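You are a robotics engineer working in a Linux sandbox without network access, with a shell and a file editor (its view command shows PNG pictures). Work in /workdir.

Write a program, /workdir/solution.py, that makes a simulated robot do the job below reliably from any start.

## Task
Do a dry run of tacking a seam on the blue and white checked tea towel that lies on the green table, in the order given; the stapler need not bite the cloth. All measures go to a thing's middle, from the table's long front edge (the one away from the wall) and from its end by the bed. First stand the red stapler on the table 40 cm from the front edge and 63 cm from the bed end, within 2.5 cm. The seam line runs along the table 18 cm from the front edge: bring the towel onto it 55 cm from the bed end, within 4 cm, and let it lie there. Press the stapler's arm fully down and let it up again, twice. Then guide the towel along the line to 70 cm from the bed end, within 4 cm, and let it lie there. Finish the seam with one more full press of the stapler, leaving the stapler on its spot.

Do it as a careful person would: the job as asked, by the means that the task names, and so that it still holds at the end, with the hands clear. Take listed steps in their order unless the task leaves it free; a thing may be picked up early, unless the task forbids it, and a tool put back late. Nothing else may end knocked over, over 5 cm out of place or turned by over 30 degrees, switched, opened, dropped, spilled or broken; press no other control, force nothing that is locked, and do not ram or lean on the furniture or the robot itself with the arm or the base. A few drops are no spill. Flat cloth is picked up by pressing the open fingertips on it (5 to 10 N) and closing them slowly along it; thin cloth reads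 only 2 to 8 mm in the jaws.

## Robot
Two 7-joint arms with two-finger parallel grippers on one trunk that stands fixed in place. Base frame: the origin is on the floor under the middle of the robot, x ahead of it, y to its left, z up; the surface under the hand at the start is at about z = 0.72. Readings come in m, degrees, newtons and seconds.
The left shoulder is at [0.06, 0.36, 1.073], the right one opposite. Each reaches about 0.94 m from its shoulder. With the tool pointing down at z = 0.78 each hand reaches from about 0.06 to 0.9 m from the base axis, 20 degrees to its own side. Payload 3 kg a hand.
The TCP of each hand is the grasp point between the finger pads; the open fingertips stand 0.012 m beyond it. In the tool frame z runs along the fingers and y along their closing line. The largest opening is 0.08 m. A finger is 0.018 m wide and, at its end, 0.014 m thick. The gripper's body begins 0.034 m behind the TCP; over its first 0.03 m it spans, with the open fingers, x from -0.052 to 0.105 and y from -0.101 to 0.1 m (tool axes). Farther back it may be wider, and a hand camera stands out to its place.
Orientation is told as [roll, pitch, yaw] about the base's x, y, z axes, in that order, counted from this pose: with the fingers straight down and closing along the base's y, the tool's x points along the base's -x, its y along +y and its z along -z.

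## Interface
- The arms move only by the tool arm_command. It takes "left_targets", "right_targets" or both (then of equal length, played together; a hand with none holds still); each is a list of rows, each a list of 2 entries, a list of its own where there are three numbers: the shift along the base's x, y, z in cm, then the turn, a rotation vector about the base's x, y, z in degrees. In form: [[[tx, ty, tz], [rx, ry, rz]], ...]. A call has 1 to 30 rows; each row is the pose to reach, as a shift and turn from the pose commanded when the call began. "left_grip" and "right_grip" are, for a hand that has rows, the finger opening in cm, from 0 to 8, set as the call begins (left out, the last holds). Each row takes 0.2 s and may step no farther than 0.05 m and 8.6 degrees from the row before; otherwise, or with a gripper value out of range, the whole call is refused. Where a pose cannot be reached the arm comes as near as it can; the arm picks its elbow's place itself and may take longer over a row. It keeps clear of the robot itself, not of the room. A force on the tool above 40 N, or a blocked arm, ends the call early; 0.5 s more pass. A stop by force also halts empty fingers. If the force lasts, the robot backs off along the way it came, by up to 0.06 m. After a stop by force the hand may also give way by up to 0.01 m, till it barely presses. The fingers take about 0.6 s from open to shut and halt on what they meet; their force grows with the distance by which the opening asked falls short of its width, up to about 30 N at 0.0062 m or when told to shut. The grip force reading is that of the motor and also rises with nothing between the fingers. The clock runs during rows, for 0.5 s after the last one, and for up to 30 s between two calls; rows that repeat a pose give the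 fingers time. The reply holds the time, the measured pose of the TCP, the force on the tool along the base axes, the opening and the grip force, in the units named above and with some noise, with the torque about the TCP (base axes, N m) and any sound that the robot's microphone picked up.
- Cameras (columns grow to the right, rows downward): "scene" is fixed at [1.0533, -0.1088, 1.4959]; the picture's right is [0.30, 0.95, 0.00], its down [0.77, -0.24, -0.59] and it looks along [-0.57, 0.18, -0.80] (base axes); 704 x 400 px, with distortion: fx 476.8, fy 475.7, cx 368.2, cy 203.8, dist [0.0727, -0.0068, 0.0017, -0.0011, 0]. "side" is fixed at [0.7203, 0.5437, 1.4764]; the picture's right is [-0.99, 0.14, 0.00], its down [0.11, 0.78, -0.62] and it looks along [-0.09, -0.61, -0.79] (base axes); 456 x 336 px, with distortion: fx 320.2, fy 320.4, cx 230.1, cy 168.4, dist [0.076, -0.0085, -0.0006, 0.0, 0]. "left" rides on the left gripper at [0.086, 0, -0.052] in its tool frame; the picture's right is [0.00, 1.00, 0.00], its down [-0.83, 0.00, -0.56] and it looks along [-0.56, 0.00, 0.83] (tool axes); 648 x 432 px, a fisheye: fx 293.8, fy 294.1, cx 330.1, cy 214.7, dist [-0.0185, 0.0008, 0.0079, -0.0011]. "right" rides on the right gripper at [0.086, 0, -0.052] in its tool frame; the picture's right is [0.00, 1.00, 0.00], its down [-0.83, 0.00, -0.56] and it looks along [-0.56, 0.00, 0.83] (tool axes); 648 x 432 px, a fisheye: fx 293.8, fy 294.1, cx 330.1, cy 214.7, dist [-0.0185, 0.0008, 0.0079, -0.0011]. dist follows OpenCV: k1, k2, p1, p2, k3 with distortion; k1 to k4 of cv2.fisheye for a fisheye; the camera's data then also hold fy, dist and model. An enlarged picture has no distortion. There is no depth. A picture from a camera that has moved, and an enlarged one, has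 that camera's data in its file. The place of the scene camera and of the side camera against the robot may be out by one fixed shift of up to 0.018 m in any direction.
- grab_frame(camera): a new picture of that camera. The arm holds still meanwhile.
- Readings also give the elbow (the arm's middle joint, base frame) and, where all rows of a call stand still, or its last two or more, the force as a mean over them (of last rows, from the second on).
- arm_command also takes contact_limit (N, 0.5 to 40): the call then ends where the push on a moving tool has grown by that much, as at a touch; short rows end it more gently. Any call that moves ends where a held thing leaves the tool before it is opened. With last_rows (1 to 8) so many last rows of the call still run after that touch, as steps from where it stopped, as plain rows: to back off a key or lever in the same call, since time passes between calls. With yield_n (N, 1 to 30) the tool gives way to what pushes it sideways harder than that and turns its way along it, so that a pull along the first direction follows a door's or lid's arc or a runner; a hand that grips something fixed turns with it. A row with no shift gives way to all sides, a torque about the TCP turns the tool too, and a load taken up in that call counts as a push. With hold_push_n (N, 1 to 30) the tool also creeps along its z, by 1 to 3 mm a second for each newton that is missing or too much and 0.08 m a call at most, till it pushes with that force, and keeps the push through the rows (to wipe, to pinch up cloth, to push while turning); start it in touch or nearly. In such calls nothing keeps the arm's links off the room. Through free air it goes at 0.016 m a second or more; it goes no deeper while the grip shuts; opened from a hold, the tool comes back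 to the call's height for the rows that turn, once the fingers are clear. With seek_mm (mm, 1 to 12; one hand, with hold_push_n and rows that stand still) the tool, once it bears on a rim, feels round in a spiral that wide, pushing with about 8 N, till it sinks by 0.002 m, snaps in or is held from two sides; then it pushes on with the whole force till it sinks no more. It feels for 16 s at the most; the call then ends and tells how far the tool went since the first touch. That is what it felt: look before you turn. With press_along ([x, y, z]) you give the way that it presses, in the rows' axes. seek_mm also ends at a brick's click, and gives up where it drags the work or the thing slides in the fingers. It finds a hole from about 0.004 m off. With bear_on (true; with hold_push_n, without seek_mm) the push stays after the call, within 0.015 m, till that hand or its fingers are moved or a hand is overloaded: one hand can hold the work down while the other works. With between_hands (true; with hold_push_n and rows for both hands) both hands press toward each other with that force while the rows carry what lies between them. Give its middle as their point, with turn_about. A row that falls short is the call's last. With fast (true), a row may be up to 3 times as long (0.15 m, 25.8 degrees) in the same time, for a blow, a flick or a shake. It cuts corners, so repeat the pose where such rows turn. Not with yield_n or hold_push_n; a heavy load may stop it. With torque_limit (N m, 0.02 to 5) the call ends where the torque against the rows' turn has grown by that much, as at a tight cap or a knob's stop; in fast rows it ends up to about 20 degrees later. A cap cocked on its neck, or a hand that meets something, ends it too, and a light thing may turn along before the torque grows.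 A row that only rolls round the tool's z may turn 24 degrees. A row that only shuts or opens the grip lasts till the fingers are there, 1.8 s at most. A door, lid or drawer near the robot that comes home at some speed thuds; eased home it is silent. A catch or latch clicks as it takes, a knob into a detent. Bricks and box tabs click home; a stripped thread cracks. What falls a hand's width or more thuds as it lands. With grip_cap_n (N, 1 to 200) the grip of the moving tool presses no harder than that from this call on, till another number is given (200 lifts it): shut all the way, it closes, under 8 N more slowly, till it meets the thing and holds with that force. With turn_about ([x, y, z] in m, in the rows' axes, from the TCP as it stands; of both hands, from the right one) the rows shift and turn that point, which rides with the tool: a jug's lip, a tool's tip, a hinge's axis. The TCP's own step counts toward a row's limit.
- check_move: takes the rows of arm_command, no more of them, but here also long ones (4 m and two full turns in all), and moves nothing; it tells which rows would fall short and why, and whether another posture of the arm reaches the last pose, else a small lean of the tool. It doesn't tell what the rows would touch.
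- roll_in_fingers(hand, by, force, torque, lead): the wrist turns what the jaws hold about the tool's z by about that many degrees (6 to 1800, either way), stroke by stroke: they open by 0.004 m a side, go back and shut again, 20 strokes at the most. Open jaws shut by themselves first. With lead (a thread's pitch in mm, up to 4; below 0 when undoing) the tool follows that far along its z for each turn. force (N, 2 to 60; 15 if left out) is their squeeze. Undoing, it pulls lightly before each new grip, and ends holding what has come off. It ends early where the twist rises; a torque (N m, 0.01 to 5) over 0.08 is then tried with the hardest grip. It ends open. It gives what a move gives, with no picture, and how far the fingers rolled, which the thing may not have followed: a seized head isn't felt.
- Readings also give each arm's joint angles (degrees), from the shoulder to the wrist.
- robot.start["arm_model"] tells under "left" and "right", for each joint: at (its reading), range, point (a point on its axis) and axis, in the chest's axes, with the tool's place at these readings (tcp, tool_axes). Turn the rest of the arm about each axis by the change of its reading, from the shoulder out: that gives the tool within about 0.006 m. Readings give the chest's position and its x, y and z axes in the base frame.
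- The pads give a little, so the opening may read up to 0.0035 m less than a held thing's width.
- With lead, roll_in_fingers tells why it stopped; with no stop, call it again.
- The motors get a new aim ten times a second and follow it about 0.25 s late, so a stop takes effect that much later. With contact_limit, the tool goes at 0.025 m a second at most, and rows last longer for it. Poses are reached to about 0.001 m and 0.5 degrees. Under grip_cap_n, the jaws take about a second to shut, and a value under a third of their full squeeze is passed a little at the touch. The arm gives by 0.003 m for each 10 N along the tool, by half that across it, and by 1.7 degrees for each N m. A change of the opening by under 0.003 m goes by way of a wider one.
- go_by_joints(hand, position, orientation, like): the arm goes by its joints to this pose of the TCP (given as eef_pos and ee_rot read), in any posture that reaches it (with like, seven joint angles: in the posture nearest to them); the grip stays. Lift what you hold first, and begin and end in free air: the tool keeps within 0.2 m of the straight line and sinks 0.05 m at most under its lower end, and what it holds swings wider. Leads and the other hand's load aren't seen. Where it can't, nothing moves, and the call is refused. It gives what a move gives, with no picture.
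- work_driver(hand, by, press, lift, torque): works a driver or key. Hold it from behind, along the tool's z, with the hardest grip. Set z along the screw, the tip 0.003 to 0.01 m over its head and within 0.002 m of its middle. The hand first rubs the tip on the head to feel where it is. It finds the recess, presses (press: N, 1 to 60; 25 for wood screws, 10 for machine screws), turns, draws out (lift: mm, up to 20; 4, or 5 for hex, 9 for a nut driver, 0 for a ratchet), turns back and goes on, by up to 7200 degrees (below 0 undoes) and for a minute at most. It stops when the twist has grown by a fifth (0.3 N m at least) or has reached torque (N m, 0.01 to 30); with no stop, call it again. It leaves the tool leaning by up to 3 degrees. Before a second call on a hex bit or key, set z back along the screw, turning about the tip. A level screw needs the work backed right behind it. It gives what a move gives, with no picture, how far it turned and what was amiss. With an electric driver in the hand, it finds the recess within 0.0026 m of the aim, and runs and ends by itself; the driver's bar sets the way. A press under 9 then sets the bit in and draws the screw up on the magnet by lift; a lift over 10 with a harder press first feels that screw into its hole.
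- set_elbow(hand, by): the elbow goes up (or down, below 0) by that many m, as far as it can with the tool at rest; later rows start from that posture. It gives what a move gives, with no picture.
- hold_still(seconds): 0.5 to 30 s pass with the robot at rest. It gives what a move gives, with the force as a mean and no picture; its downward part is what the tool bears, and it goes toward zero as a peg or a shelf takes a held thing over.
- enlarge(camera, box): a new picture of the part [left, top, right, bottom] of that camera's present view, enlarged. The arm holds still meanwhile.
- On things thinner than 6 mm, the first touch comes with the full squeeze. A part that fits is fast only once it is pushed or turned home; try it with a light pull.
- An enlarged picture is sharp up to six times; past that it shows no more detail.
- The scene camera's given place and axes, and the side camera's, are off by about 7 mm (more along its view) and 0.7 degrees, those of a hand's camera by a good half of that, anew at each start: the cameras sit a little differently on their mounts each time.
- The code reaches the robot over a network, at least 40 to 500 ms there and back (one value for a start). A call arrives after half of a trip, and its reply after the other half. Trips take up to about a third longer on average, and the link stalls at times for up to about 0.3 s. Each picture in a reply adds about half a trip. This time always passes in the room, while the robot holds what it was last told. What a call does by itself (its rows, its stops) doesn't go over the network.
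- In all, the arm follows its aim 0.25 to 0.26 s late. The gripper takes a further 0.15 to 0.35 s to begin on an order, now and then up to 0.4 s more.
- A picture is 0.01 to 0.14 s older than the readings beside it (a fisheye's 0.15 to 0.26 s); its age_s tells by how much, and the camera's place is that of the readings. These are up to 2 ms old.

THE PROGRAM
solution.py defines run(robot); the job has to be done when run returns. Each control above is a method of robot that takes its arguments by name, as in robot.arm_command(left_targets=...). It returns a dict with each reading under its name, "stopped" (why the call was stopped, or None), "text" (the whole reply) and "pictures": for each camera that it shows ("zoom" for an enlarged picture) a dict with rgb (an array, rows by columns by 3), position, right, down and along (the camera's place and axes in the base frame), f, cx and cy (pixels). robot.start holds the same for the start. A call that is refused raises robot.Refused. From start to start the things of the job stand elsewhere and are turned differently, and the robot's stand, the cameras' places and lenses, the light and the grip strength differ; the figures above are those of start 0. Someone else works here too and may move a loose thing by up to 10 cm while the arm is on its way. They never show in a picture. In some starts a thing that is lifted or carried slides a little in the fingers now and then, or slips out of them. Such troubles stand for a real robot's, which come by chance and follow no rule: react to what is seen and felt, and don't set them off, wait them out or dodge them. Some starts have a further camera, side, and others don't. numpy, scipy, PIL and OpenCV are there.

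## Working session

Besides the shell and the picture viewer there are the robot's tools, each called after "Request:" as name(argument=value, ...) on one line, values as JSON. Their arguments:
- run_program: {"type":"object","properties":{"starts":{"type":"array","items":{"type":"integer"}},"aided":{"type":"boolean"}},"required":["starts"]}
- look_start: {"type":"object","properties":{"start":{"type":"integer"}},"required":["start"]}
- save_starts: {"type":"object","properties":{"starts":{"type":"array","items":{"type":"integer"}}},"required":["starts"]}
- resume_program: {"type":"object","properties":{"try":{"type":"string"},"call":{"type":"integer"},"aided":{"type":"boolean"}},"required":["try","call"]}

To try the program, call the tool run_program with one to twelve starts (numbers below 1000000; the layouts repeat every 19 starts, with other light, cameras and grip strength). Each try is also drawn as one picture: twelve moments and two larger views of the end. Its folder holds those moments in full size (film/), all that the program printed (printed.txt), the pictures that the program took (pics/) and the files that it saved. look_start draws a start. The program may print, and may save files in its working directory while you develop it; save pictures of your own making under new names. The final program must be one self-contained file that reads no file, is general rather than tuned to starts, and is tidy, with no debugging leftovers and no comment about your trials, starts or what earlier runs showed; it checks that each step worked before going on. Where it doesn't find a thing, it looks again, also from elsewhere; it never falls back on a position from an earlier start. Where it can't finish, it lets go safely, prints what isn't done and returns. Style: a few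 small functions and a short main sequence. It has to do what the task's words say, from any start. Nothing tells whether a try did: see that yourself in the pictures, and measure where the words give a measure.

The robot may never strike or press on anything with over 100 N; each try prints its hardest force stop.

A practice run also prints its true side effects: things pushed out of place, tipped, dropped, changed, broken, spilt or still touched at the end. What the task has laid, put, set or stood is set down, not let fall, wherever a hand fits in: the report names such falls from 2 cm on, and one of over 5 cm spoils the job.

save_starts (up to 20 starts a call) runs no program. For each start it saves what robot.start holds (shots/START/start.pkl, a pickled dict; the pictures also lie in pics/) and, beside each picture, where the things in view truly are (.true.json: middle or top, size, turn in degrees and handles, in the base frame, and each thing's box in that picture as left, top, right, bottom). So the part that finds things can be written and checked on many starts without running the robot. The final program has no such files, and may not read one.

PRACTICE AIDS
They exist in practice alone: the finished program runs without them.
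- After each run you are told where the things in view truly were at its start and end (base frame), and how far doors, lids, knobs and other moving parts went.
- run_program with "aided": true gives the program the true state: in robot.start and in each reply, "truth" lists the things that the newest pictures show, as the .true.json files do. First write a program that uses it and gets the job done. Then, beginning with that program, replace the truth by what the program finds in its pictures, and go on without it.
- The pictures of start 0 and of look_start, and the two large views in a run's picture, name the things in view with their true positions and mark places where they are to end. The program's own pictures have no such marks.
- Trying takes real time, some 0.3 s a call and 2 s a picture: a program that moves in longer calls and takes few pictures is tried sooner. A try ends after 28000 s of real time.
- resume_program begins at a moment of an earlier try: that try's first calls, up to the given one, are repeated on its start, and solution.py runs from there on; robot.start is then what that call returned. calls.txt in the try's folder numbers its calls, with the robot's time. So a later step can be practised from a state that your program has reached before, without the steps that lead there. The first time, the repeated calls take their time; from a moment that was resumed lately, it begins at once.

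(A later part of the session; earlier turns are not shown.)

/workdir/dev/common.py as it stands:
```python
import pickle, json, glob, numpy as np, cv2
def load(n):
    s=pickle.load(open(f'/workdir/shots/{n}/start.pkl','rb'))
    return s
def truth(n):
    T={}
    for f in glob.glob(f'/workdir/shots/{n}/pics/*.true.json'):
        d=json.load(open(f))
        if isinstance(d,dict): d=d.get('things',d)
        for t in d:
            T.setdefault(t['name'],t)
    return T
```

View /workdir/dev/m_scene.png

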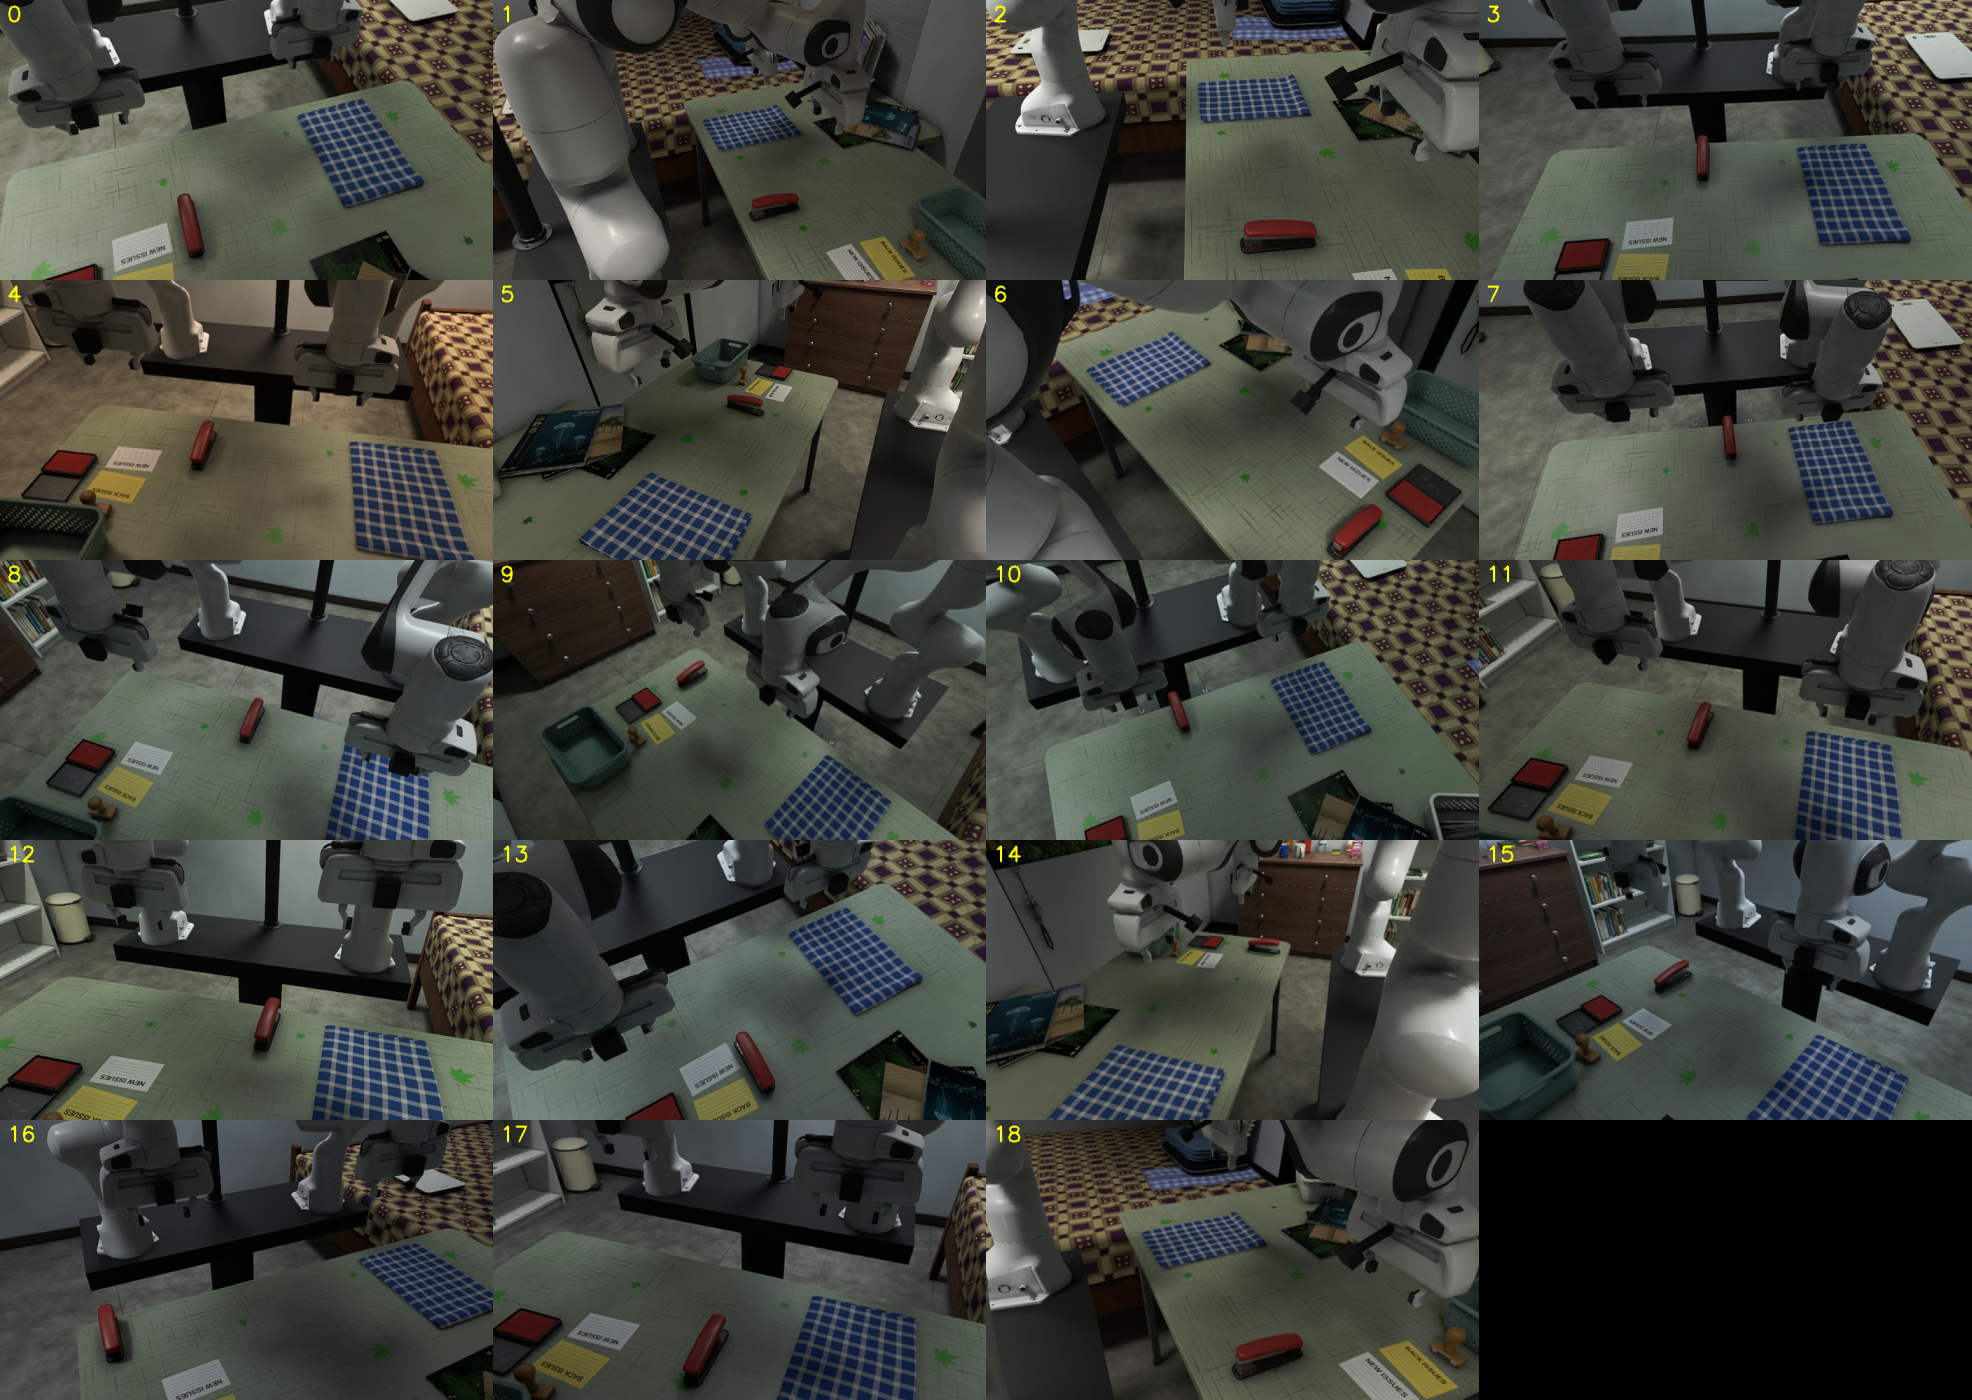

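View /workdir/dev/m_left.png

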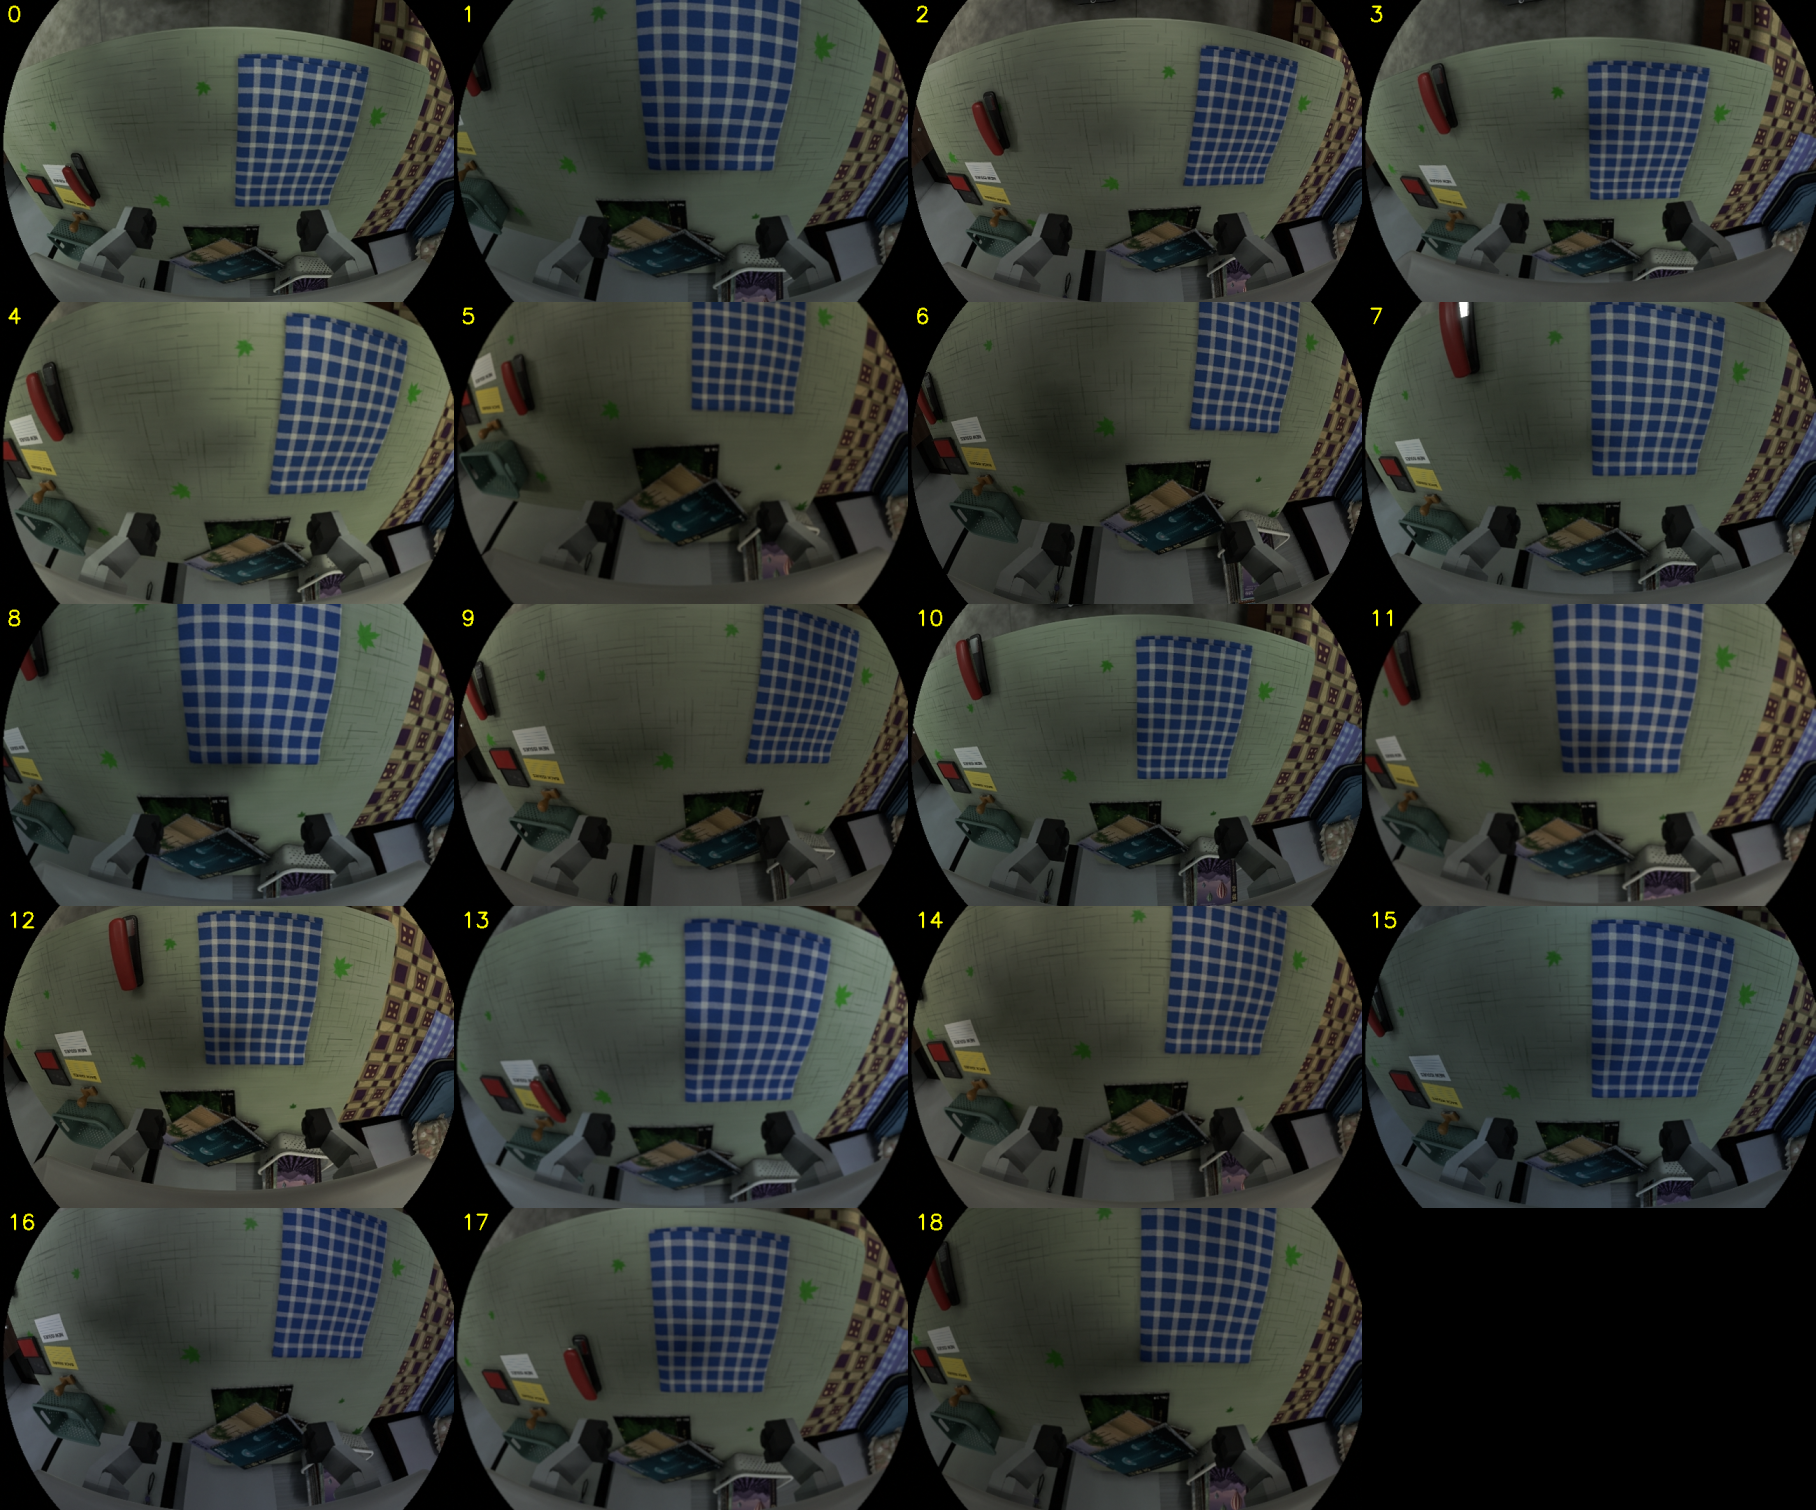

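View /workdir/dev/m_right.png

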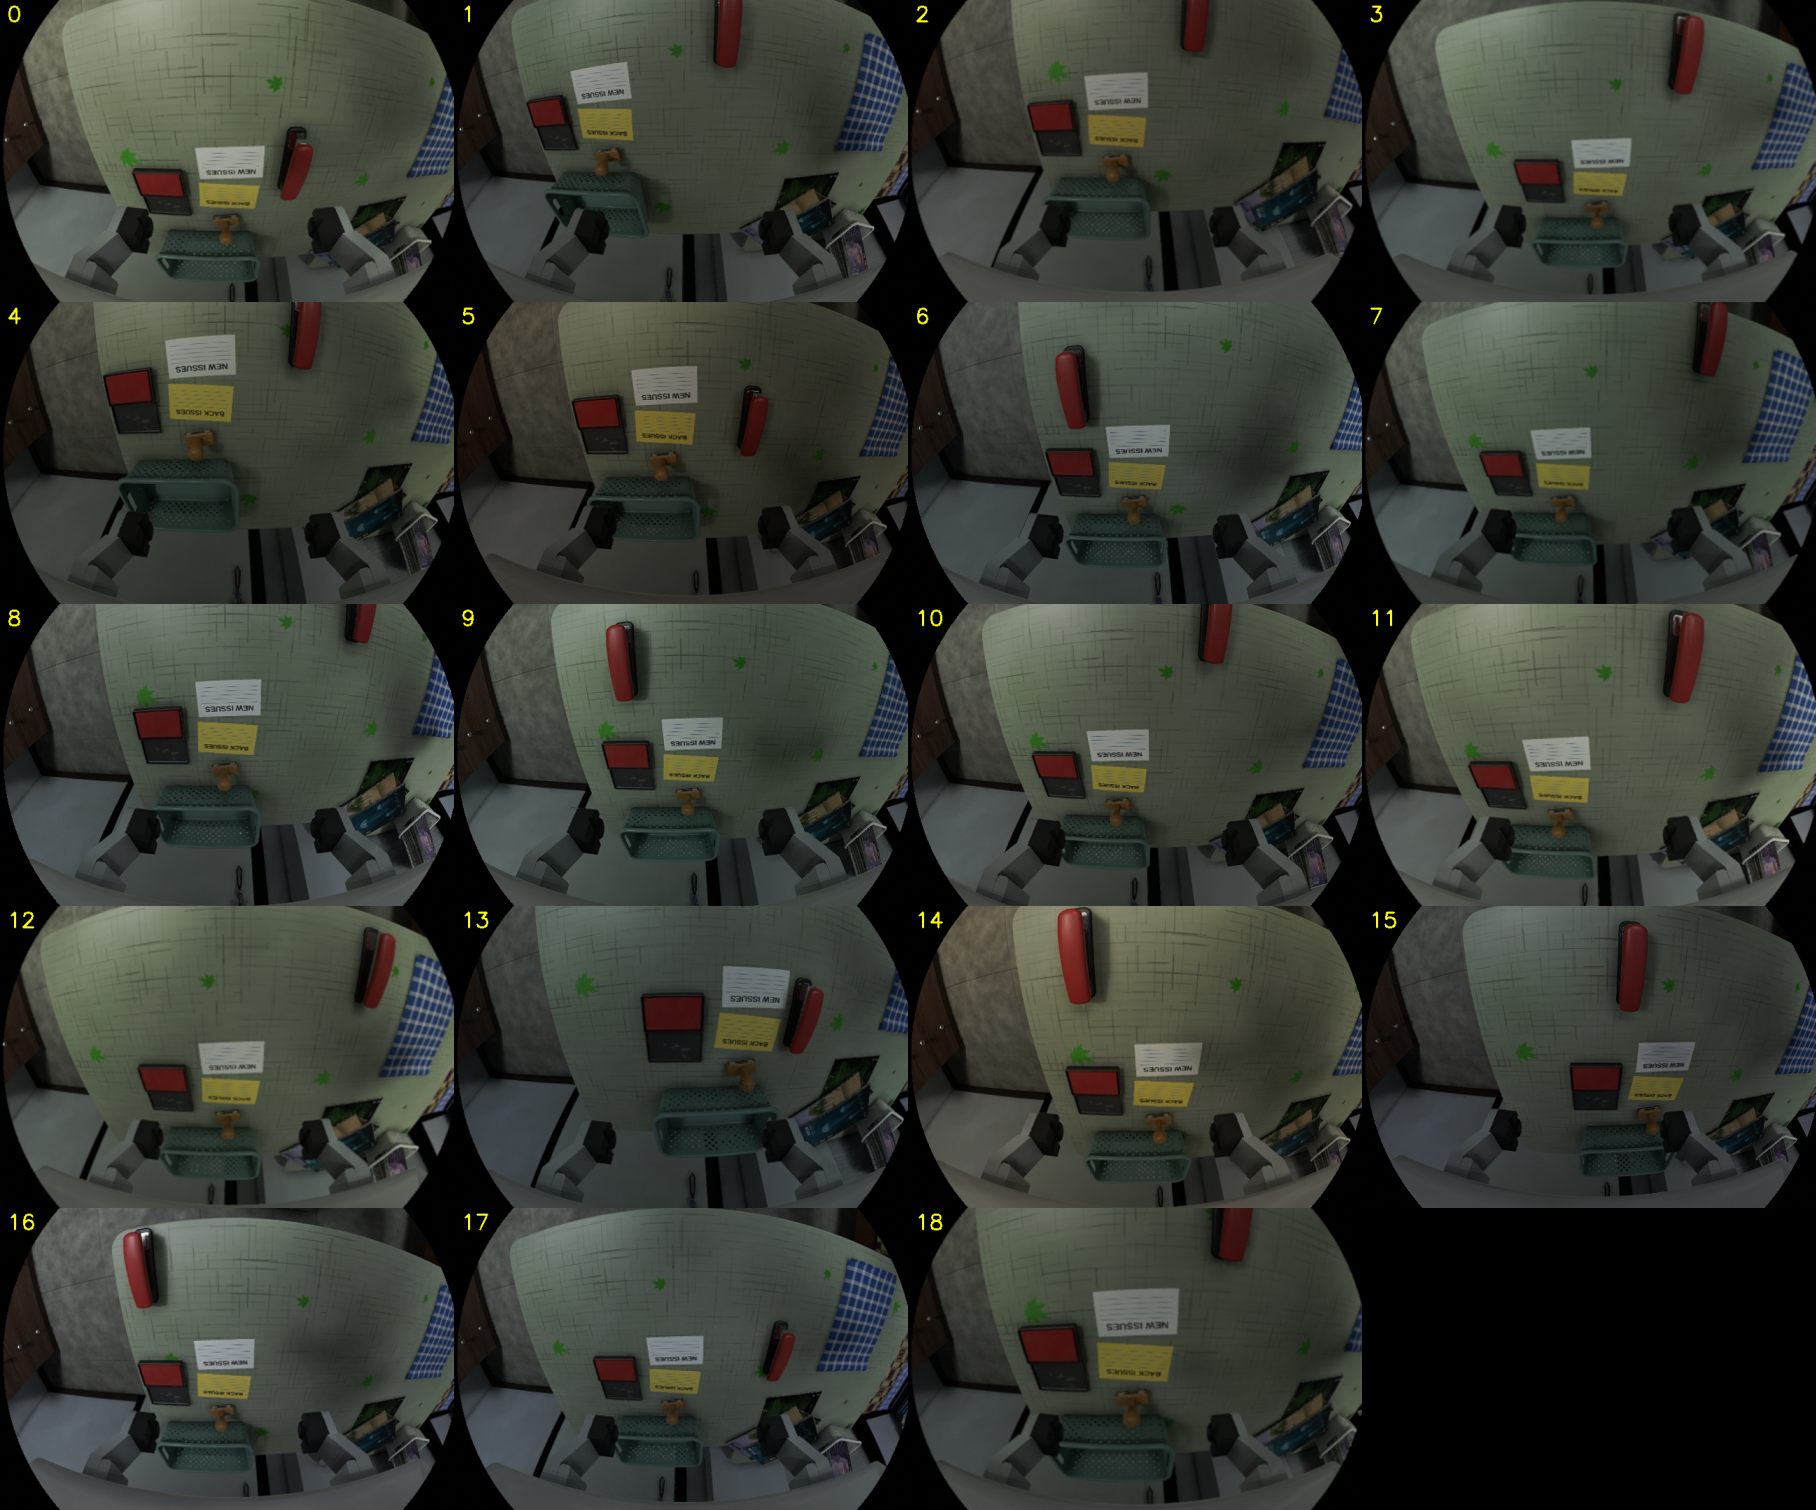

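```bash
cd /workdir; python3 - <<'E'
import sys; sys.path.insert(0,'dev')
from common import *
for n in range(19):
    s=load(n);T=truth(n)
    print(n,s['left_eef_pos'],s['right_eef_pos'],s['left_ee_rot'],s['right_ee_rot'],s['chest position'],s['pictures']['scene']['position'],s['pictures'].get('side',{}).get('position'))
    for k in ['green table','stapler','stapler arm','tea towel']:
        t=dict(T.get(k,{})); t.pop('box',0); t.pop('own_corners',0)
        print('   ',t)
    print('   ',[(k,T[k].get('centre')) for k in T if k not in ['green table','stapler','stapler arm','tea towel']])
E
```

```text
0 [0.4968, 0.2112, 0.9822] [0.5527, -0.2737, 0.9826] [0.0, 0.0, 0.0] [0.0, 0.0, 0.0] [0.0001, 0.0001, 1.0729] [ 1.0533 -0.1088  1.4959] [0.7203 0.5437 1.4764]
    {'name': 'green table', 'top': [0.767, 0.035, 0.72], 'size': [1.221, 0.713], 'yaw': -90.0}
    {'name': 'stapler', 'centre': [0.708, -0.157, 0.736], 'size': [0.15, 0.038, 0.032], 'yaw': 0.0, 'tilt': 0, 'foot_top_z': [0.72, 0.752]}
    {'name': 'stapler arm', 'centre': [0.709, -0.157, 0.761], 'handles': [[0.668, -0.157, 0.776]], 'moves': 'turns', 'axis': [0.0, -1.0, 0.0], 'pivot': [0.767, -0.157, 0.744], 'now': -0.0, 'shut_open': [0.0, 9.0]}
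    {'name': 'tea towel', 'centre': [0.61, 0.342, 0.723], 'corners': [[0.776, 0.224, 0.721], [0.774, 0.452, 0.722], [0.443, 0.456, 0.721], [0.448, 0.225, 0.721]], 'top_z': 0.736, 'lies_open': 0.26}
    [('index card', [0.715, -0.274, 0.72]), ('ink pad', [0.8, -0.424, 0.728]), ('rubber stamp', [0.885, -0.284, 0.759])]
1 [0.5747, 0.2874, 0.9619] [0.547, -0.1886, 1.0552] [0.0, 0.0, 0.0] [0.0, 0.0, 0.0] [0.0001, 0.0, 1.0729] [ 0.1126 -0.8417  1.4945] [0.9335 0.0923 1.5444]
    {'name': 'green table', 'top': [0.717, 0.035, 0.72], 'size': [1.221, 0.713], 'yaw': -90.0}
    {'name': 'stapler', 'centre': [0.459, -0.118, 0.736], 'size': [0.15, 0.038, 0.032], 'yaw': 0.0, 'tilt': 0, 'foot_top_z': [0.72, 0.752]}
    {'name': 'stapler arm', 'centre': [0.46, -0.118, 0.761], 'handles': [[0.419, -0.118, 0.776]], 'moves': 'turns', 'axis': [0.0, -1.0, 0.0], 'pivot': [0.518, -0.118, 0.744], 'now': -0.0, 'shut_open': [0.0, 9.0]}
    {'name': 'tea towel', 'centre': [0.56, 0.342, 0.723], 'corners': [[0.726, 0.224, 0.721], [0.724, 0.452, 0.722], [0.393, 0.456, 0.721], [0.398, 0.225, 0.721]], 'top_z': 0.736, 'lies_open': 0.26}
    [('index card', [0.565, -0.36, 0.72]), ('rubber stamp', [0.735, -0.37, 0.759])]
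2 [0.4655, 0.2168, 1.0347] [0.6635, -0.2133, 1.0657] [0.0, 0.0, 0.0] [0.0, 0.0, 0.0] [0.0001, -0.0001, 1.0732] [ 0.4153 -0.5744  1.3461] [0.5883 0.8074 1.3462]
    {'name': 'green table', 'top': [0.717, 0.135, 0.72], 'size': [1.221, 0.713], 'yaw': -90.0}
    {'name': 'stapler', 'centre': [0.54, -0.118, 0.736], 'size': [0.15, 0.038, 0.032], 'yaw': 0.0, 'tilt': 0, 'foot_top_z': [0.72, 0.752]}
    {'name': 'stapler arm', 'centre': [0.541, -0.118, 0.761], 'handles': [[0.5, -0.118, 0.776]], 'moves': 'turns', 'axis': [0.0, -1.0, 0.0], 'pivot': [0.599, -0.118, 0.744], 'now': -0.0, 'shut_open': [0.0, 9.0]}
    {'name': 'tea towel', 'centre': [0.56, 0.442, 0.723], 'corners': [[0.726, 0.324, 0.721], [0.724, 0.552, 0.722], [0.393, 0.556, 0.721], [0.398, 0.325, 0.721]], 'top_z': 0.736, 'lies_open': 0.26}
    [('index card', [0.704, -0.26, 0.72]), ('rubber stamp', [0.874, -0.27, 0.759]), ('ink pad', [0.789, -0.41, 0.728])]
3 [0.481, 0.3314, 1.0133] [0.5385, -0.1423, 1.0335] [0.0, 0.0, 0.0] [-0.1, -0.1, -0.1] [0.0001, 0.0001, 1.073] [1.0504 0.0936 1.4806] [1.1105 0.6439 1.7439]
    {'name': 'green table', 'top': [0.767, 0.135, 0.72], 'size': [1.221, 0.713], 'yaw': -90.0}
    {'name': 'stapler', 'centre': [0.487, 0.014, 0.736], 'size': [0.15, 0.038, 0.032], 'yaw': 0.0, 'tilt': 0, 'foot_top_z': [0.72, 0.752]}
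    {'name': 'stapler arm', 'centre': [0.488, 0.014, 0.761], 'handles': [[0.447, 0.014, 0.776]], 'moves': 'turns', 'axis': [0.0, -1.0, 0.0], 'pivot': [0.546, 0.014, 0.744], 'now': -0.0, 'shut_open': [0.0, 9.0]}
    {'name': 'tea towel', 'centre': [0.61, 0.442, 0.723], 'corners': [[0.776, 0.324, 0.721], [0.774, 0.552, 0.722], [0.443, 0.556, 0.721], [0.448, 0.325, 0.721]], 'top_z': 0.736, 'lies_open': 0.26}
    [('index card', [0.715, -0.128, 0.72]), ('ink pad', [0.8, -0.278, 0.728]), ('rubber stamp', [0.885, -0.138, 0.759])]
4 [0.5631, 0.2003, 0.9603] [0.6432, -0.2546, 1.053] [0.0, 0.0, 0.0] [0.0, 0.0, 0.0] [-0.0, 0.0001, 1.073] [1.1475 0.1215 1.4105] [1.1047 0.7487 1.6337]
    {'name': 'green table', 'top': [0.767, 0.085, 0.72], 'size': [1.221, 0.713], 'yaw': -90.0}
    {'name': 'stapler', 'centre': [0.551, -0.131, 0.736], 'size': [0.15, 0.038, 0.032], 'yaw': 0.0, 'tilt': 0, 'foot_top_z': [0.72, 0.752]}
    {'name': 'stapler arm', 'centre': [0.552, -0.131, 0.761], 'handles': [[0.511, -0.131, 0.776]], 'moves': 'turns', 'axis': [0.0, -1.0, 0.0], 'pivot': [0.61, -0.131, 0.744], 'now': -0.0, 'shut_open': [0.0, 9.0]}
    {'name': 'tea towel', 'centre': [0.61, 0.392, 0.723], 'corners': [[0.776, 0.274, 0.721], [0.774, 0.502, 0.722], [0.443, 0.506, 0.721], [0.448, 0.275, 0.721]], 'top_z': 0.736, 'lies_open': 0.26}
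    [('index card', [0.612, -0.31, 0.72]), ('rubber stamp', [0.782, -0.32, 0.759]), ('ink pad', [0.697, -0.46, 0.728]), ('plastic basket', [0.912, -0.37, 0.769])]
5 [0.6459, 0.2613, 1.064] [0.5345, -0.2677, 1.0572] [0.0, 0.0, 0.0] [0.0, 0.0, 0.0] [0.0001, 0.0001, 1.0731] [0.2265 0.6614 1.3505] [ 0.9092 -0.2845  1.5064]
    {'name': 'green table', 'top': [0.716, 0.086, 0.72], 'size': [1.221, 0.713], 'yaw': -90.0}
    {'name': 'stapler', 'centre': [0.626, -0.134, 0.736], 'size': [0.15, 0.038, 0.032], 'yaw': 0.0, 'tilt': 0, 'foot_top_z': [0.72, 0.752]}
    {'name': 'stapler arm', 'centre': [0.627, -0.134, 0.761], 'handles': [[0.586, -0.134, 0.776]], 'moves': 'turns', 'axis': [0.0, -1.0, 0.0], 'pivot': [0.685, -0.134, 0.744], 'now': -0.0, 'shut_open': [0.0, 9.0]}
    {'name': 'tea towel', 'centre': [0.56, 0.392, 0.723], 'corners': [[0.726, 0.274, 0.721], [0.724, 0.502, 0.722], [0.393, 0.506, 0.721], [0.398, 0.275, 0.721]], 'top_z': 0.736, 'lies_open': 0.26}
    [('index card', [0.557, -0.31, 0.72]), ('rubber stamp', [0.727, -0.32, 0.759]), ('ink pad', [0.642, -0.46, 0.728]), ('plastic basket', [0.857, -0.37, 0.769])]
6 [0.5631, 0.1225, 1.0578] [0.5277, -0.3611, 1.0323] [0.0, 0.0, 0.0] [0.0, 0.0, 0.0] [-0.0, 0.0001, 1.073] [ 0.0799 -0.624   1.48  ] [ 0.8287 -0.6469  1.4792]
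    {'name': 'green table', 'top': [0.667, 0.035, 0.72], 'size': [1.221, 0.713], 'yaw': -90.0}
    {'name': 'stapler', 'centre': [0.539, -0.472, 0.736], 'size': [0.15, 0.038, 0.032], 'yaw': 0.0, 'tilt': 0, 'foot_top_z': [0.72, 0.752]}
    {'name': 'stapler arm', 'centre': [0.54, -0.472, 0.761], 'handles': [[0.499, -0.472, 0.776]], 'moves': 'turns', 'axis': [0.0, -1.0, 0.0], 'pivot': [0.598, -0.472, 0.744], 'now': -0.0, 'shut_open': [0.0, 9.0]}
    {'name': 'tea towel', 'centre': [0.51, 0.342, 0.723], 'corners': [[0.676, 0.224, 0.721], [0.674, 0.452, 0.722], [0.343, 0.456, 0.721], [0.348, 0.225, 0.721]], 'top_z': 0.736, 'lies_open': 0.26}
    [('index card', [0.663, -0.36, 0.72]), ('ink pad', [0.748, -0.51, 0.728]), ('rubber stamp', [0.833, -0.37, 0.759])]
7 [0.5324, 0.2252, 0.9969] [0.5152, -0.2052, 1.048] [0.0, 0.0, 0.0] [0.0, 0.0, 0.0] [0.0001, 0.0001, 1.073] [ 0.8878 -0.0248  1.5214] [0.2783 0.9509 1.5734]
    {'name': 'green table', 'top': [0.716, 0.036, 0.72], 'size': [1.221, 0.713], 'yaw': -90.0}
    {'name': 'stapler', 'centre': [0.422, 0.011, 0.736], 'size': [0.15, 0.038, 0.032], 'yaw': 0.0, 'tilt': 0, 'foot_top_z': [0.72, 0.752]}
    {'name': 'stapler arm', 'centre': [0.423, 0.011, 0.761], 'handles': [[0.382, 0.011, 0.776]], 'moves': 'turns', 'axis': [0.0, -1.0, 0.0], 'pivot': [0.481, 0.011, 0.744], 'now': -0.0, 'shut_open': [0.0, 9.0]}
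    {'name': 'tea towel', 'centre': [0.56, 0.342, 0.723], 'corners': [[0.726, 0.224, 0.721], [0.724, 0.452, 0.722], [0.393, 0.456, 0.721], [0.398, 0.225, 0.721]], 'top_z': 0.736, 'lies_open': 0.26}
    [('index card', [0.665, -0.27, 0.72]), ('ink pad', [0.75, -0.42, 0.728]), ('rubber stamp', [0.835, -0.28, 0.759])]
8 [0.6007, 0.2969, 0.9585] [0.6145, -0.3014, 1.0595] [0.0, 0.0, 0.0] [0.0, 0.0, 0.0] [-0.0001, -0.0, 1.0731] [0.9877 0.1412 1.5104] [ 1.1152 -0.3906  1.7715]
    {'name': 'green table', 'top': [0.717, 0.035, 0.72], 'size': [1.221, 0.713], 'yaw': -90.0}
    {'name': 'stapler', 'centre': [0.45, -0.063, 0.736], 'size': [0.15, 0.038, 0.032], 'yaw': 0.0, 'tilt': 0, 'foot_top_z': [0.72, 0.752]}
    {'name': 'stapler arm', 'centre': [0.451, -0.063, 0.761], 'handles': [[0.41, -0.063, 0.776]], 'moves': 'turns', 'axis': [0.0, -1.0, 0.0], 'pivot': [0.509, -0.063, 0.744], 'now': -0.0, 'shut_open': [0.0, 9.0]}
    {'name': 'tea towel', 'centre': [0.56, 0.342, 0.723], 'corners': [[0.726, 0.224, 0.721], [0.724, 0.452, 0.722], [0.393, 0.456, 0.721], [0.398, 0.225, 0.721]], 'top_z': 0.736, 'lies_open': 0.26}
    [('index card', [0.665, -0.309, 0.72]), ('rubber stamp', [0.835, -0.319, 0.759]), ('ink pad', [0.75, -0.459, 0.728]), ('front half of issue eighteen', [0.95, 0.195, 0.724]), ('magazine', [0.95, 0.195, 0.721])]
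9 [0.5488, 0.189, 1.0282] [0.5328, -0.2098, 1.0583] [0.0, 0.0, 0.0] [0.0, 0.0, 0.0] [0.0, 0.0001, 1.073] [0.9005 0.4589 1.5785] [ 1.0283 -0.515   1.8613]
    {'name': 'green table', 'top': [0.717, 0.135, 0.72], 'size': [1.221, 0.713], 'yaw': -90.0}
    {'name': 'stapler', 'centre': [0.501, -0.318, 0.736], 'size': [0.15, 0.038, 0.032], 'yaw': 0.0, 'tilt': 0, 'foot_top_z': [0.72, 0.752]}
    {'name': 'stapler arm', 'centre': [0.502, -0.318, 0.761], 'handles': [[0.461, -0.318, 0.776]], 'moves': 'turns', 'axis': [0.0, -1.0, 0.0], 'pivot': [0.56, -0.318, 0.744], 'now': -0.0, 'shut_open': [0.0, 9.0]}
    {'name': 'tea towel', 'centre': [0.56, 0.442, 0.723], 'corners': [[0.726, 0.324, 0.721], [0.724, 0.552, 0.722], [0.393, 0.556, 0.721], [0.398, 0.325, 0.721]], 'top_z': 0.736, 'lies_open': 0.26}
    [('index card', [0.665, -0.192, 0.72]), ('ink pad', [0.75, -0.342, 0.728]), ('rubber stamp', [0.835, -0.202, 0.759])]
10 [0.4757, 0.328, 1.0595] [0.5185, -0.1488, 1.0433] [0.0, 0.0, 0.0] [0.0, 0.0, 0.0] [0.0, -0.0, 1.0732] [ 1.0958 -0.093   1.8527] [1.0331 0.7912 1.6952]
    {'name': 'green table', 'top': [0.717, 0.135, 0.72], 'size': [1.221, 0.713], 'yaw': -90.0}
    {'name': 'stapler', 'centre': [0.408, -0.031, 0.736], 'size': [0.15, 0.038, 0.032], 'yaw': 0.0, 'tilt': 0, 'foot_top_z': [0.72, 0.752]}
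    {'name': 'stapler arm', 'centre': [0.409, -0.031, 0.761], 'handles': [[0.368, -0.031, 0.776]], 'moves': 'turns', 'axis': [0.0, -1.0, 0.0], 'pivot': [0.467, -0.031, 0.744], 'now': -0.0, 'shut_open': [0.0, 9.0]}
    {'name': 'tea towel', 'centre': [0.56, 0.442, 0.723], 'corners': [[0.726, 0.324, 0.721], [0.724, 0.552, 0.722], [0.393, 0.556, 0.721], [0.398, 0.325, 0.721]], 'top_z': 0.736, 'lies_open': 0.26}
    [('index card', [0.665, -0.195, 0.72]), ('ink pad', [0.75, -0.345, 0.728]), ('rubber stamp', [0.835, -0.205, 0.759])]
11 [0.6096, 0.2798, 0.9833] [0.5766, -0.2272, 0.9971] [0.0, 0.0, 0.0] [0.0, 0.0, 0.0] [0.0001, 0.0, 1.073] [1.0595 0.1692 1.4385] [ 1.1093 -0.3326  1.769 ]
    {'name': 'green table', 'top': [0.767, 0.035, 0.72], 'size': [1.221, 0.713], 'yaw': -90.0}
    {'name': 'stapler', 'centre': [0.52, -0.087, 0.736], 'size': [0.15, 0.038, 0.032], 'yaw': 0.0, 'tilt': 0, 'foot_top_z': [0.72, 0.752]}
    {'name': 'stapler arm', 'centre': [0.521, -0.087, 0.761], 'handles': [[0.48, -0.087, 0.776]], 'moves': 'turns', 'axis': [0.0, -1.0, 0.0], 'pivot': [0.579, -0.087, 0.744], 'now': -0.0, 'shut_open': [0.0, 9.0]}
    {'name': 'tea towel', 'centre': [0.61, 0.342, 0.723], 'corners': [[0.776, 0.224, 0.721], [0.774, 0.452, 0.722], [0.443, 0.456, 0.721], [0.448, 0.225, 0.721]], 'top_z': 0.736, 'lies_open': 0.26}
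    [('index card', [0.715, -0.293, 0.72]), ('ink pad', [0.8, -0.443, 0.728]), ('rubber stamp', [0.885, -0.303, 0.759])]
12 [0.5317, 0.3343, 1.05] [0.5229, -0.1145, 1.0044] [0.0, 0.0, 0.0] [0.0, 0.0, 0.0] [0.0001, -0.0001, 1.0729] [1.1031 0.2955 1.2558] [0.2354 1.0787 1.4231]
    {'name': 'green table', 'top': [0.717, 0.085, 0.72], 'size': [1.221, 0.713], 'yaw': -90.0}
    {'name': 'stapler', 'centre': [0.457, 0.138, 0.736], 'size': [0.15, 0.038, 0.032], 'yaw': 0.0, 'tilt': 0, 'foot_top_z': [0.72, 0.752]}
    {'name': 'stapler arm', 'centre': [0.458, 0.138, 0.761], 'handles': [[0.417, 0.138, 0.776]], 'moves': 'turns', 'axis': [0.0, -1.0, 0.0], 'pivot': [0.516, 0.138, 0.744], 'now': -0.0, 'shut_open': [0.0, 9.0]}
    {'name': 'tea towel', 'centre': [0.56, 0.392, 0.723], 'corners': [[0.726, 0.274, 0.721], [0.724, 0.502, 0.722], [0.393, 0.506, 0.721], [0.398, 0.275, 0.721]], 'top_z': 0.736, 'lies_open': 0.26}
    [('index card', [0.665, -0.114, 0.72]), ('ink pad', [0.75, -0.264, 0.728]), ('rubber stamp', [0.835, -0.124, 0.759])]
13 [0.4538, 0.3244, 0.9584] [0.614, -0.1959, 1.0192] [0.0, 0.0, 0.0] [0.0, 0.0, 0.0] [0.0001, -0.0001, 1.0731] [ 0.9127 -0.1189  1.5195] [0.9215 0.461  1.4685]
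    {'name': 'green table', 'top': [0.667, 0.136, 0.72], 'size': [1.221, 0.713], 'yaw': -90.0}
    {'name': 'stapler', 'centre': [0.659, 0.026, 0.736], 'size': [0.15, 0.038, 0.032], 'yaw': 0.0, 'tilt': 0, 'foot_top_z': [0.72, 0.752]}
    {'name': 'stapler arm', 'centre': [0.66, 0.026, 0.761], 'handles': [[0.619, 0.026, 0.776]], 'moves': 'turns', 'axis': [0.0, -1.0, 0.0], 'pivot': [0.718, 0.026, 0.744], 'now': -0.0, 'shut_open': [0.0, 9.0]}
    {'name': 'tea towel', 'centre': [0.51, 0.442, 0.723], 'corners': [[0.676, 0.324, 0.721], [0.674, 0.552, 0.722], [0.343, 0.556, 0.721], [0.348, 0.325, 0.721]], 'top_z': 0.736, 'lies_open': 0.26}
    [('ink pad', [0.7, -0.219, 0.728]), ('index card', [0.615, -0.069, 0.72]), ('rubber stamp', [0.785, -0.079, 0.759]), ('plastic basket', [0.915, -0.129, 0.769])]
14 [0.5641, 0.2165, 1.032] [0.5203, -0.3191, 0.9905] [0.0, 0.0, 0.0] [0.0, 0.0, 0.0] [-0.0, -0.0, 1.0731] [0.2077 0.7321 1.3244] [ 1.1716 -0.3616  1.3248]
    {'name': 'green table', 'top': [0.717, 0.085, 0.72], 'size': [1.221, 0.713], 'yaw': -90.0}
    {'name': 'stapler', 'centre': [0.463, -0.406, 0.736], 'size': [0.15, 0.038, 0.032], 'yaw': 0.0, 'tilt': 0, 'foot_top_z': [0.72, 0.752]}
    {'name': 'stapler arm', 'centre': [0.464, -0.406, 0.761], 'handles': [[0.423, -0.406, 0.776]], 'moves': 'turns', 'axis': [0.0, -1.0, 0.0], 'pivot': [0.522, -0.406, 0.744], 'now': -0.0, 'shut_open': [0.0, 9.0]}
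    {'name': 'tea towel', 'centre': [0.56, 0.392, 0.723], 'corners': [[0.726, 0.274, 0.721], [0.724, 0.502, 0.722], [0.393, 0.506, 0.721], [0.398, 0.275, 0.721]], 'top_z': 0.736, 'lies_open': 0.26}
    [('index card', [0.665, -0.262, 0.72]), ('ink pad', [0.75, -0.412, 0.728]), ('rubber stamp', [0.835, -0.272, 0.759])]
15 [0.5584, 0.274, 0.9725] [0.5622, -0.2896, 1.0119] [0.0, 0.0, 0.0] [0.0, 0.0, 0.0] [0.0, 0.0002, 1.073] [1.0796 0.5026 1.3365] [ 0.0291 -0.8381  1.5187]
    {'name': 'green table', 'top': [0.767, 0.086, 0.72], 'size': [1.221, 0.713], 'yaw': -90.0}
    {'name': 'stapler', 'centre': [0.526, -0.23, 0.736], 'size': [0.15, 0.038, 0.032], 'yaw': 0.0, 'tilt': 0, 'foot_top_z': [0.72, 0.752]}
    {'name': 'stapler arm', 'centre': [0.527, -0.23, 0.761], 'handles': [[0.486, -0.23, 0.776]], 'moves': 'turns', 'axis': [0.0, -1.0, 0.0], 'pivot': [0.585, -0.23, 0.744], 'now': -0.0, 'shut_open': [0.0, 9.0]}
    {'name': 'tea towel', 'centre': [0.61, 0.392, 0.723], 'corners': [[0.776, 0.274, 0.721], [0.774, 0.502, 0.722], [0.443, 0.506, 0.721], [0.448, 0.275, 0.721]], 'top_z': 0.736, 'lies_open': 0.26}
    [('ink pad', [0.8, -0.283, 0.728]), ('index card', [0.715, -0.133, 0.72]), ('rubber stamp', [0.885, -0.143, 0.759])]
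16 [0.5696, 0.1846, 1.0432] [0.4778, -0.2987, 1.0365] [0.0, 0.0, 0.0] [0.0, 0.0, 0.0] [-0.0, 0.0, 1.0728] [ 1.1429 -0.3985  1.3764] [-0.0448 -0.9968  1.5586]
    {'name': 'green table', 'top': [0.717, 0.085, 0.72], 'size': [1.221, 0.713], 'yaw': -90.0}
    {'name': 'stapler', 'centre': [0.435, -0.455, 0.736], 'size': [0.15, 0.038, 0.032], 'yaw': 0.0, 'tilt': 0, 'foot_top_z': [0.72, 0.752]}
    {'name': 'stapler arm', 'centre': [0.436, -0.455, 0.761], 'handles': [[0.395, -0.455, 0.776]], 'moves': 'turns', 'axis': [0.0, -1.0, 0.0], 'pivot': [0.494, -0.455, 0.744], 'now': -0.0, 'shut_open': [0.0, 9.0]}
    {'name': 'tea towel', 'centre': [0.56, 0.392, 0.723], 'corners': [[0.726, 0.274, 0.721], [0.724, 0.502, 0.722], [0.393, 0.506, 0.721], [0.398, 0.275, 0.721]], 'top_z': 0.736, 'lies_open': 0.26}
    [('index card', [0.635, -0.31, 0.72]), ('ink pad', [0.72, -0.46, 0.728]), ('rubber stamp', [0.805, -0.32, 0.759])]
17 [0.5475, 0.3301, 1.0077] [0.5524, -0.1029, 1.0647] [0.0, 0.0, 0.0] [0.0, 0.0, 0.0] [0.0001, -0.0002, 1.073] [1.1433 0.3585 1.3125] [ 0.8806 -0.6997  1.5088]
    {'name': 'green table', 'top': [0.767, 0.085, 0.72], 'size': [1.221, 0.713], 'yaw': -90.0}
    {'name': 'stapler', 'centre': [0.705, 0.115, 0.736], 'size': [0.15, 0.038, 0.032], 'yaw': 0.0, 'tilt': 0, 'foot_top_z': [0.72, 0.752]}
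    {'name': 'stapler arm', 'centre': [0.706, 0.115, 0.761], 'handles': [[0.665, 0.115, 0.776]], 'moves': 'turns', 'axis': [0.0, -1.0, 0.0], 'pivot': [0.764, 0.115, 0.744], 'now': -0.0, 'shut_open': [0.0, 9.0]}
    {'name': 'tea towel', 'centre': [0.61, 0.392, 0.723], 'corners': [[0.776, 0.274, 0.721], [0.774, 0.502, 0.722], [0.443, 0.506, 0.721], [0.448, 0.275, 0.721]], 'top_z': 0.736, 'lies_open': 0.26}
    [('index card', [0.715, -0.125, 0.72]), ('ink pad', [0.8, -0.275, 0.728])]
18 [0.5334, 0.3217, 1.003] [0.5851, -0.2142, 0.96] [0.0, 0.0, 0.0] [0.0, 0.0, 0.0] [-0.0002, -0.0001, 1.0729] [ 0.1705 -0.5487  1.2807] [ 1.0961 -0.1477  1.281 ]
    {'name': 'green table', 'top': [0.667, 0.135, 0.72], 'size': [1.221, 0.713], 'yaw': -90.0}
    {'name': 'stapler', 'centre': [0.45, -0.091, 0.736], 'size': [0.15, 0.038, 0.032], 'yaw': 0.0, 'tilt': 0, 'foot_top_z': [0.72, 0.752]}
    {'name': 'stapler arm', 'centre': [0.451, -0.091, 0.761], 'handles': [[0.41, -0.091, 0.776]], 'moves': 'turns', 'axis': [0.0, -1.0, 0.0], 'pivot': [0.509, -0.091, 0.744], 'now': -0.0, 'shut_open': [0.0, 9.0]}
    {'name': 'tea towel', 'centre': [0.51, 0.442, 0.723], 'corners': [[0.676, 0.324, 0.721], [0.674, 0.552, 0.722], [0.343, 0.556, 0.721], [0.348, 0.325, 0.721]], 'top_z': 0.736, 'lies_open': 0.26}
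    [('index card', [0.615, -0.215, 0.72]), ('rubber stamp', [0.785, -0.225, 0.759]), ('ink pad', [0.7, -0.365, 0.728]), ('plastic basket', [0.915, -0.275, 0.769])]
```

```bash
cd /workdir; cat >> dev/common.py <<'E'
def project(pic, P):
    d=np.asarray(P,float)-np.asarray(pic['position'])
    x,y,z=d@np.asarray(pic['right']),d@np.asarray(pic['down']),d@np.asarray(pic['along'])
    k=pic.get('dist')
    if pic.get('model')=='fisheye':
        r=np.hypot(x,y)+1e-12; t=np.arctan2(r,z)
        s=t*(1+k[0]*t**2+k[1]*t**4+k[2]*t**6+k[3]*t**8)/r
        a,b=x*s,y*s
    else:
        z=np.maximum(z,1e-3); a,b=x/z,y/z
        if k is not None:
            r2=np.minimum(a*a+b*b,3); g=1+k[0]*r2+k[1]*r2**2+k[4]*r2**3
            a,b=a*g+2*k[2]*a*b+k[3]*(r2+2*a*a), b*g+k[2]*(r2+2*b*b)+2*k[3]*a*b
    return np.stack([pic['f']*a+pic['cx'],pic.get('fy',pic['f'])*b+pic['cy']],-1)
def ortho(pic,x0=0.25,x1=1.2,y0=-0.7,y1=0.85,z=0.72,res=0.002):
    X,Y=np.meshgrid(np.arange(x0,x1,res),np.arange(y0,y1,res),indexing='ij')
    uv=project(pic,np.stack([X,Y,np.full_like(X,z)],-1)).astype(np.float32)
    return cv2.remap(pic['rgb'],uv[...,0],uv[...,1],cv2.INTER_LINEAR)
def loadpic(path):
    p=json.load(open(path[:-4]+'.json'))
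    p={k:(np.array(v) if isinstance(v,list) else v) for k,v in p.items()}
    p['rgb']=cv2.imread(path)[...,::-1].copy()
    return p
def montage(ims,cols,path,scale=1):
    ims=[cv2.resize(i,None,fx=scale,fy=scale,interpolation=cv2.INTER_AREA) for i in ims]
    H=max(i.shape[0] for i in ims);W=max(i.shape[1] for i in ims)
    M=np.zeros((H*((len(ims)+cols-1)//cols),W*cols,3),np.uint8)
    for n,i in enumerate(ims): M[n//cols*H:n//cols*H+i.shape[0],n%cols*W:n%cols*W+i.shape[1]]=i
    cv2.imwrite(path,M[...,::-1])
E
python3 - <<'E'
import sys; sys.path.insert(0,'dev')
from common import *
ims=[]
for n,c in [(3,'left'),(3,'right'),(10,'scene'),(0,'left')]:
    s=load(n);T=truth(n)
    o=ortho(s['pictures'][c]); o=np.clip(o*1.6,0,255).astype(np.uint8)
    t=T['green table']; cx,cy=t['top'][:2]
    px=lambda x,y:(int(round((y+0.7)/0.002)),int(round((x-0.25)/0.002)))
    cv2.rectangle(o,px(cx-.3565,cy-.6105),px(cx+.3565,cy+.6105),(255,0,255),1)
    ims.append(o)
montage(ims,2,'dev/o.png')
E
```

```text
(no output)
```

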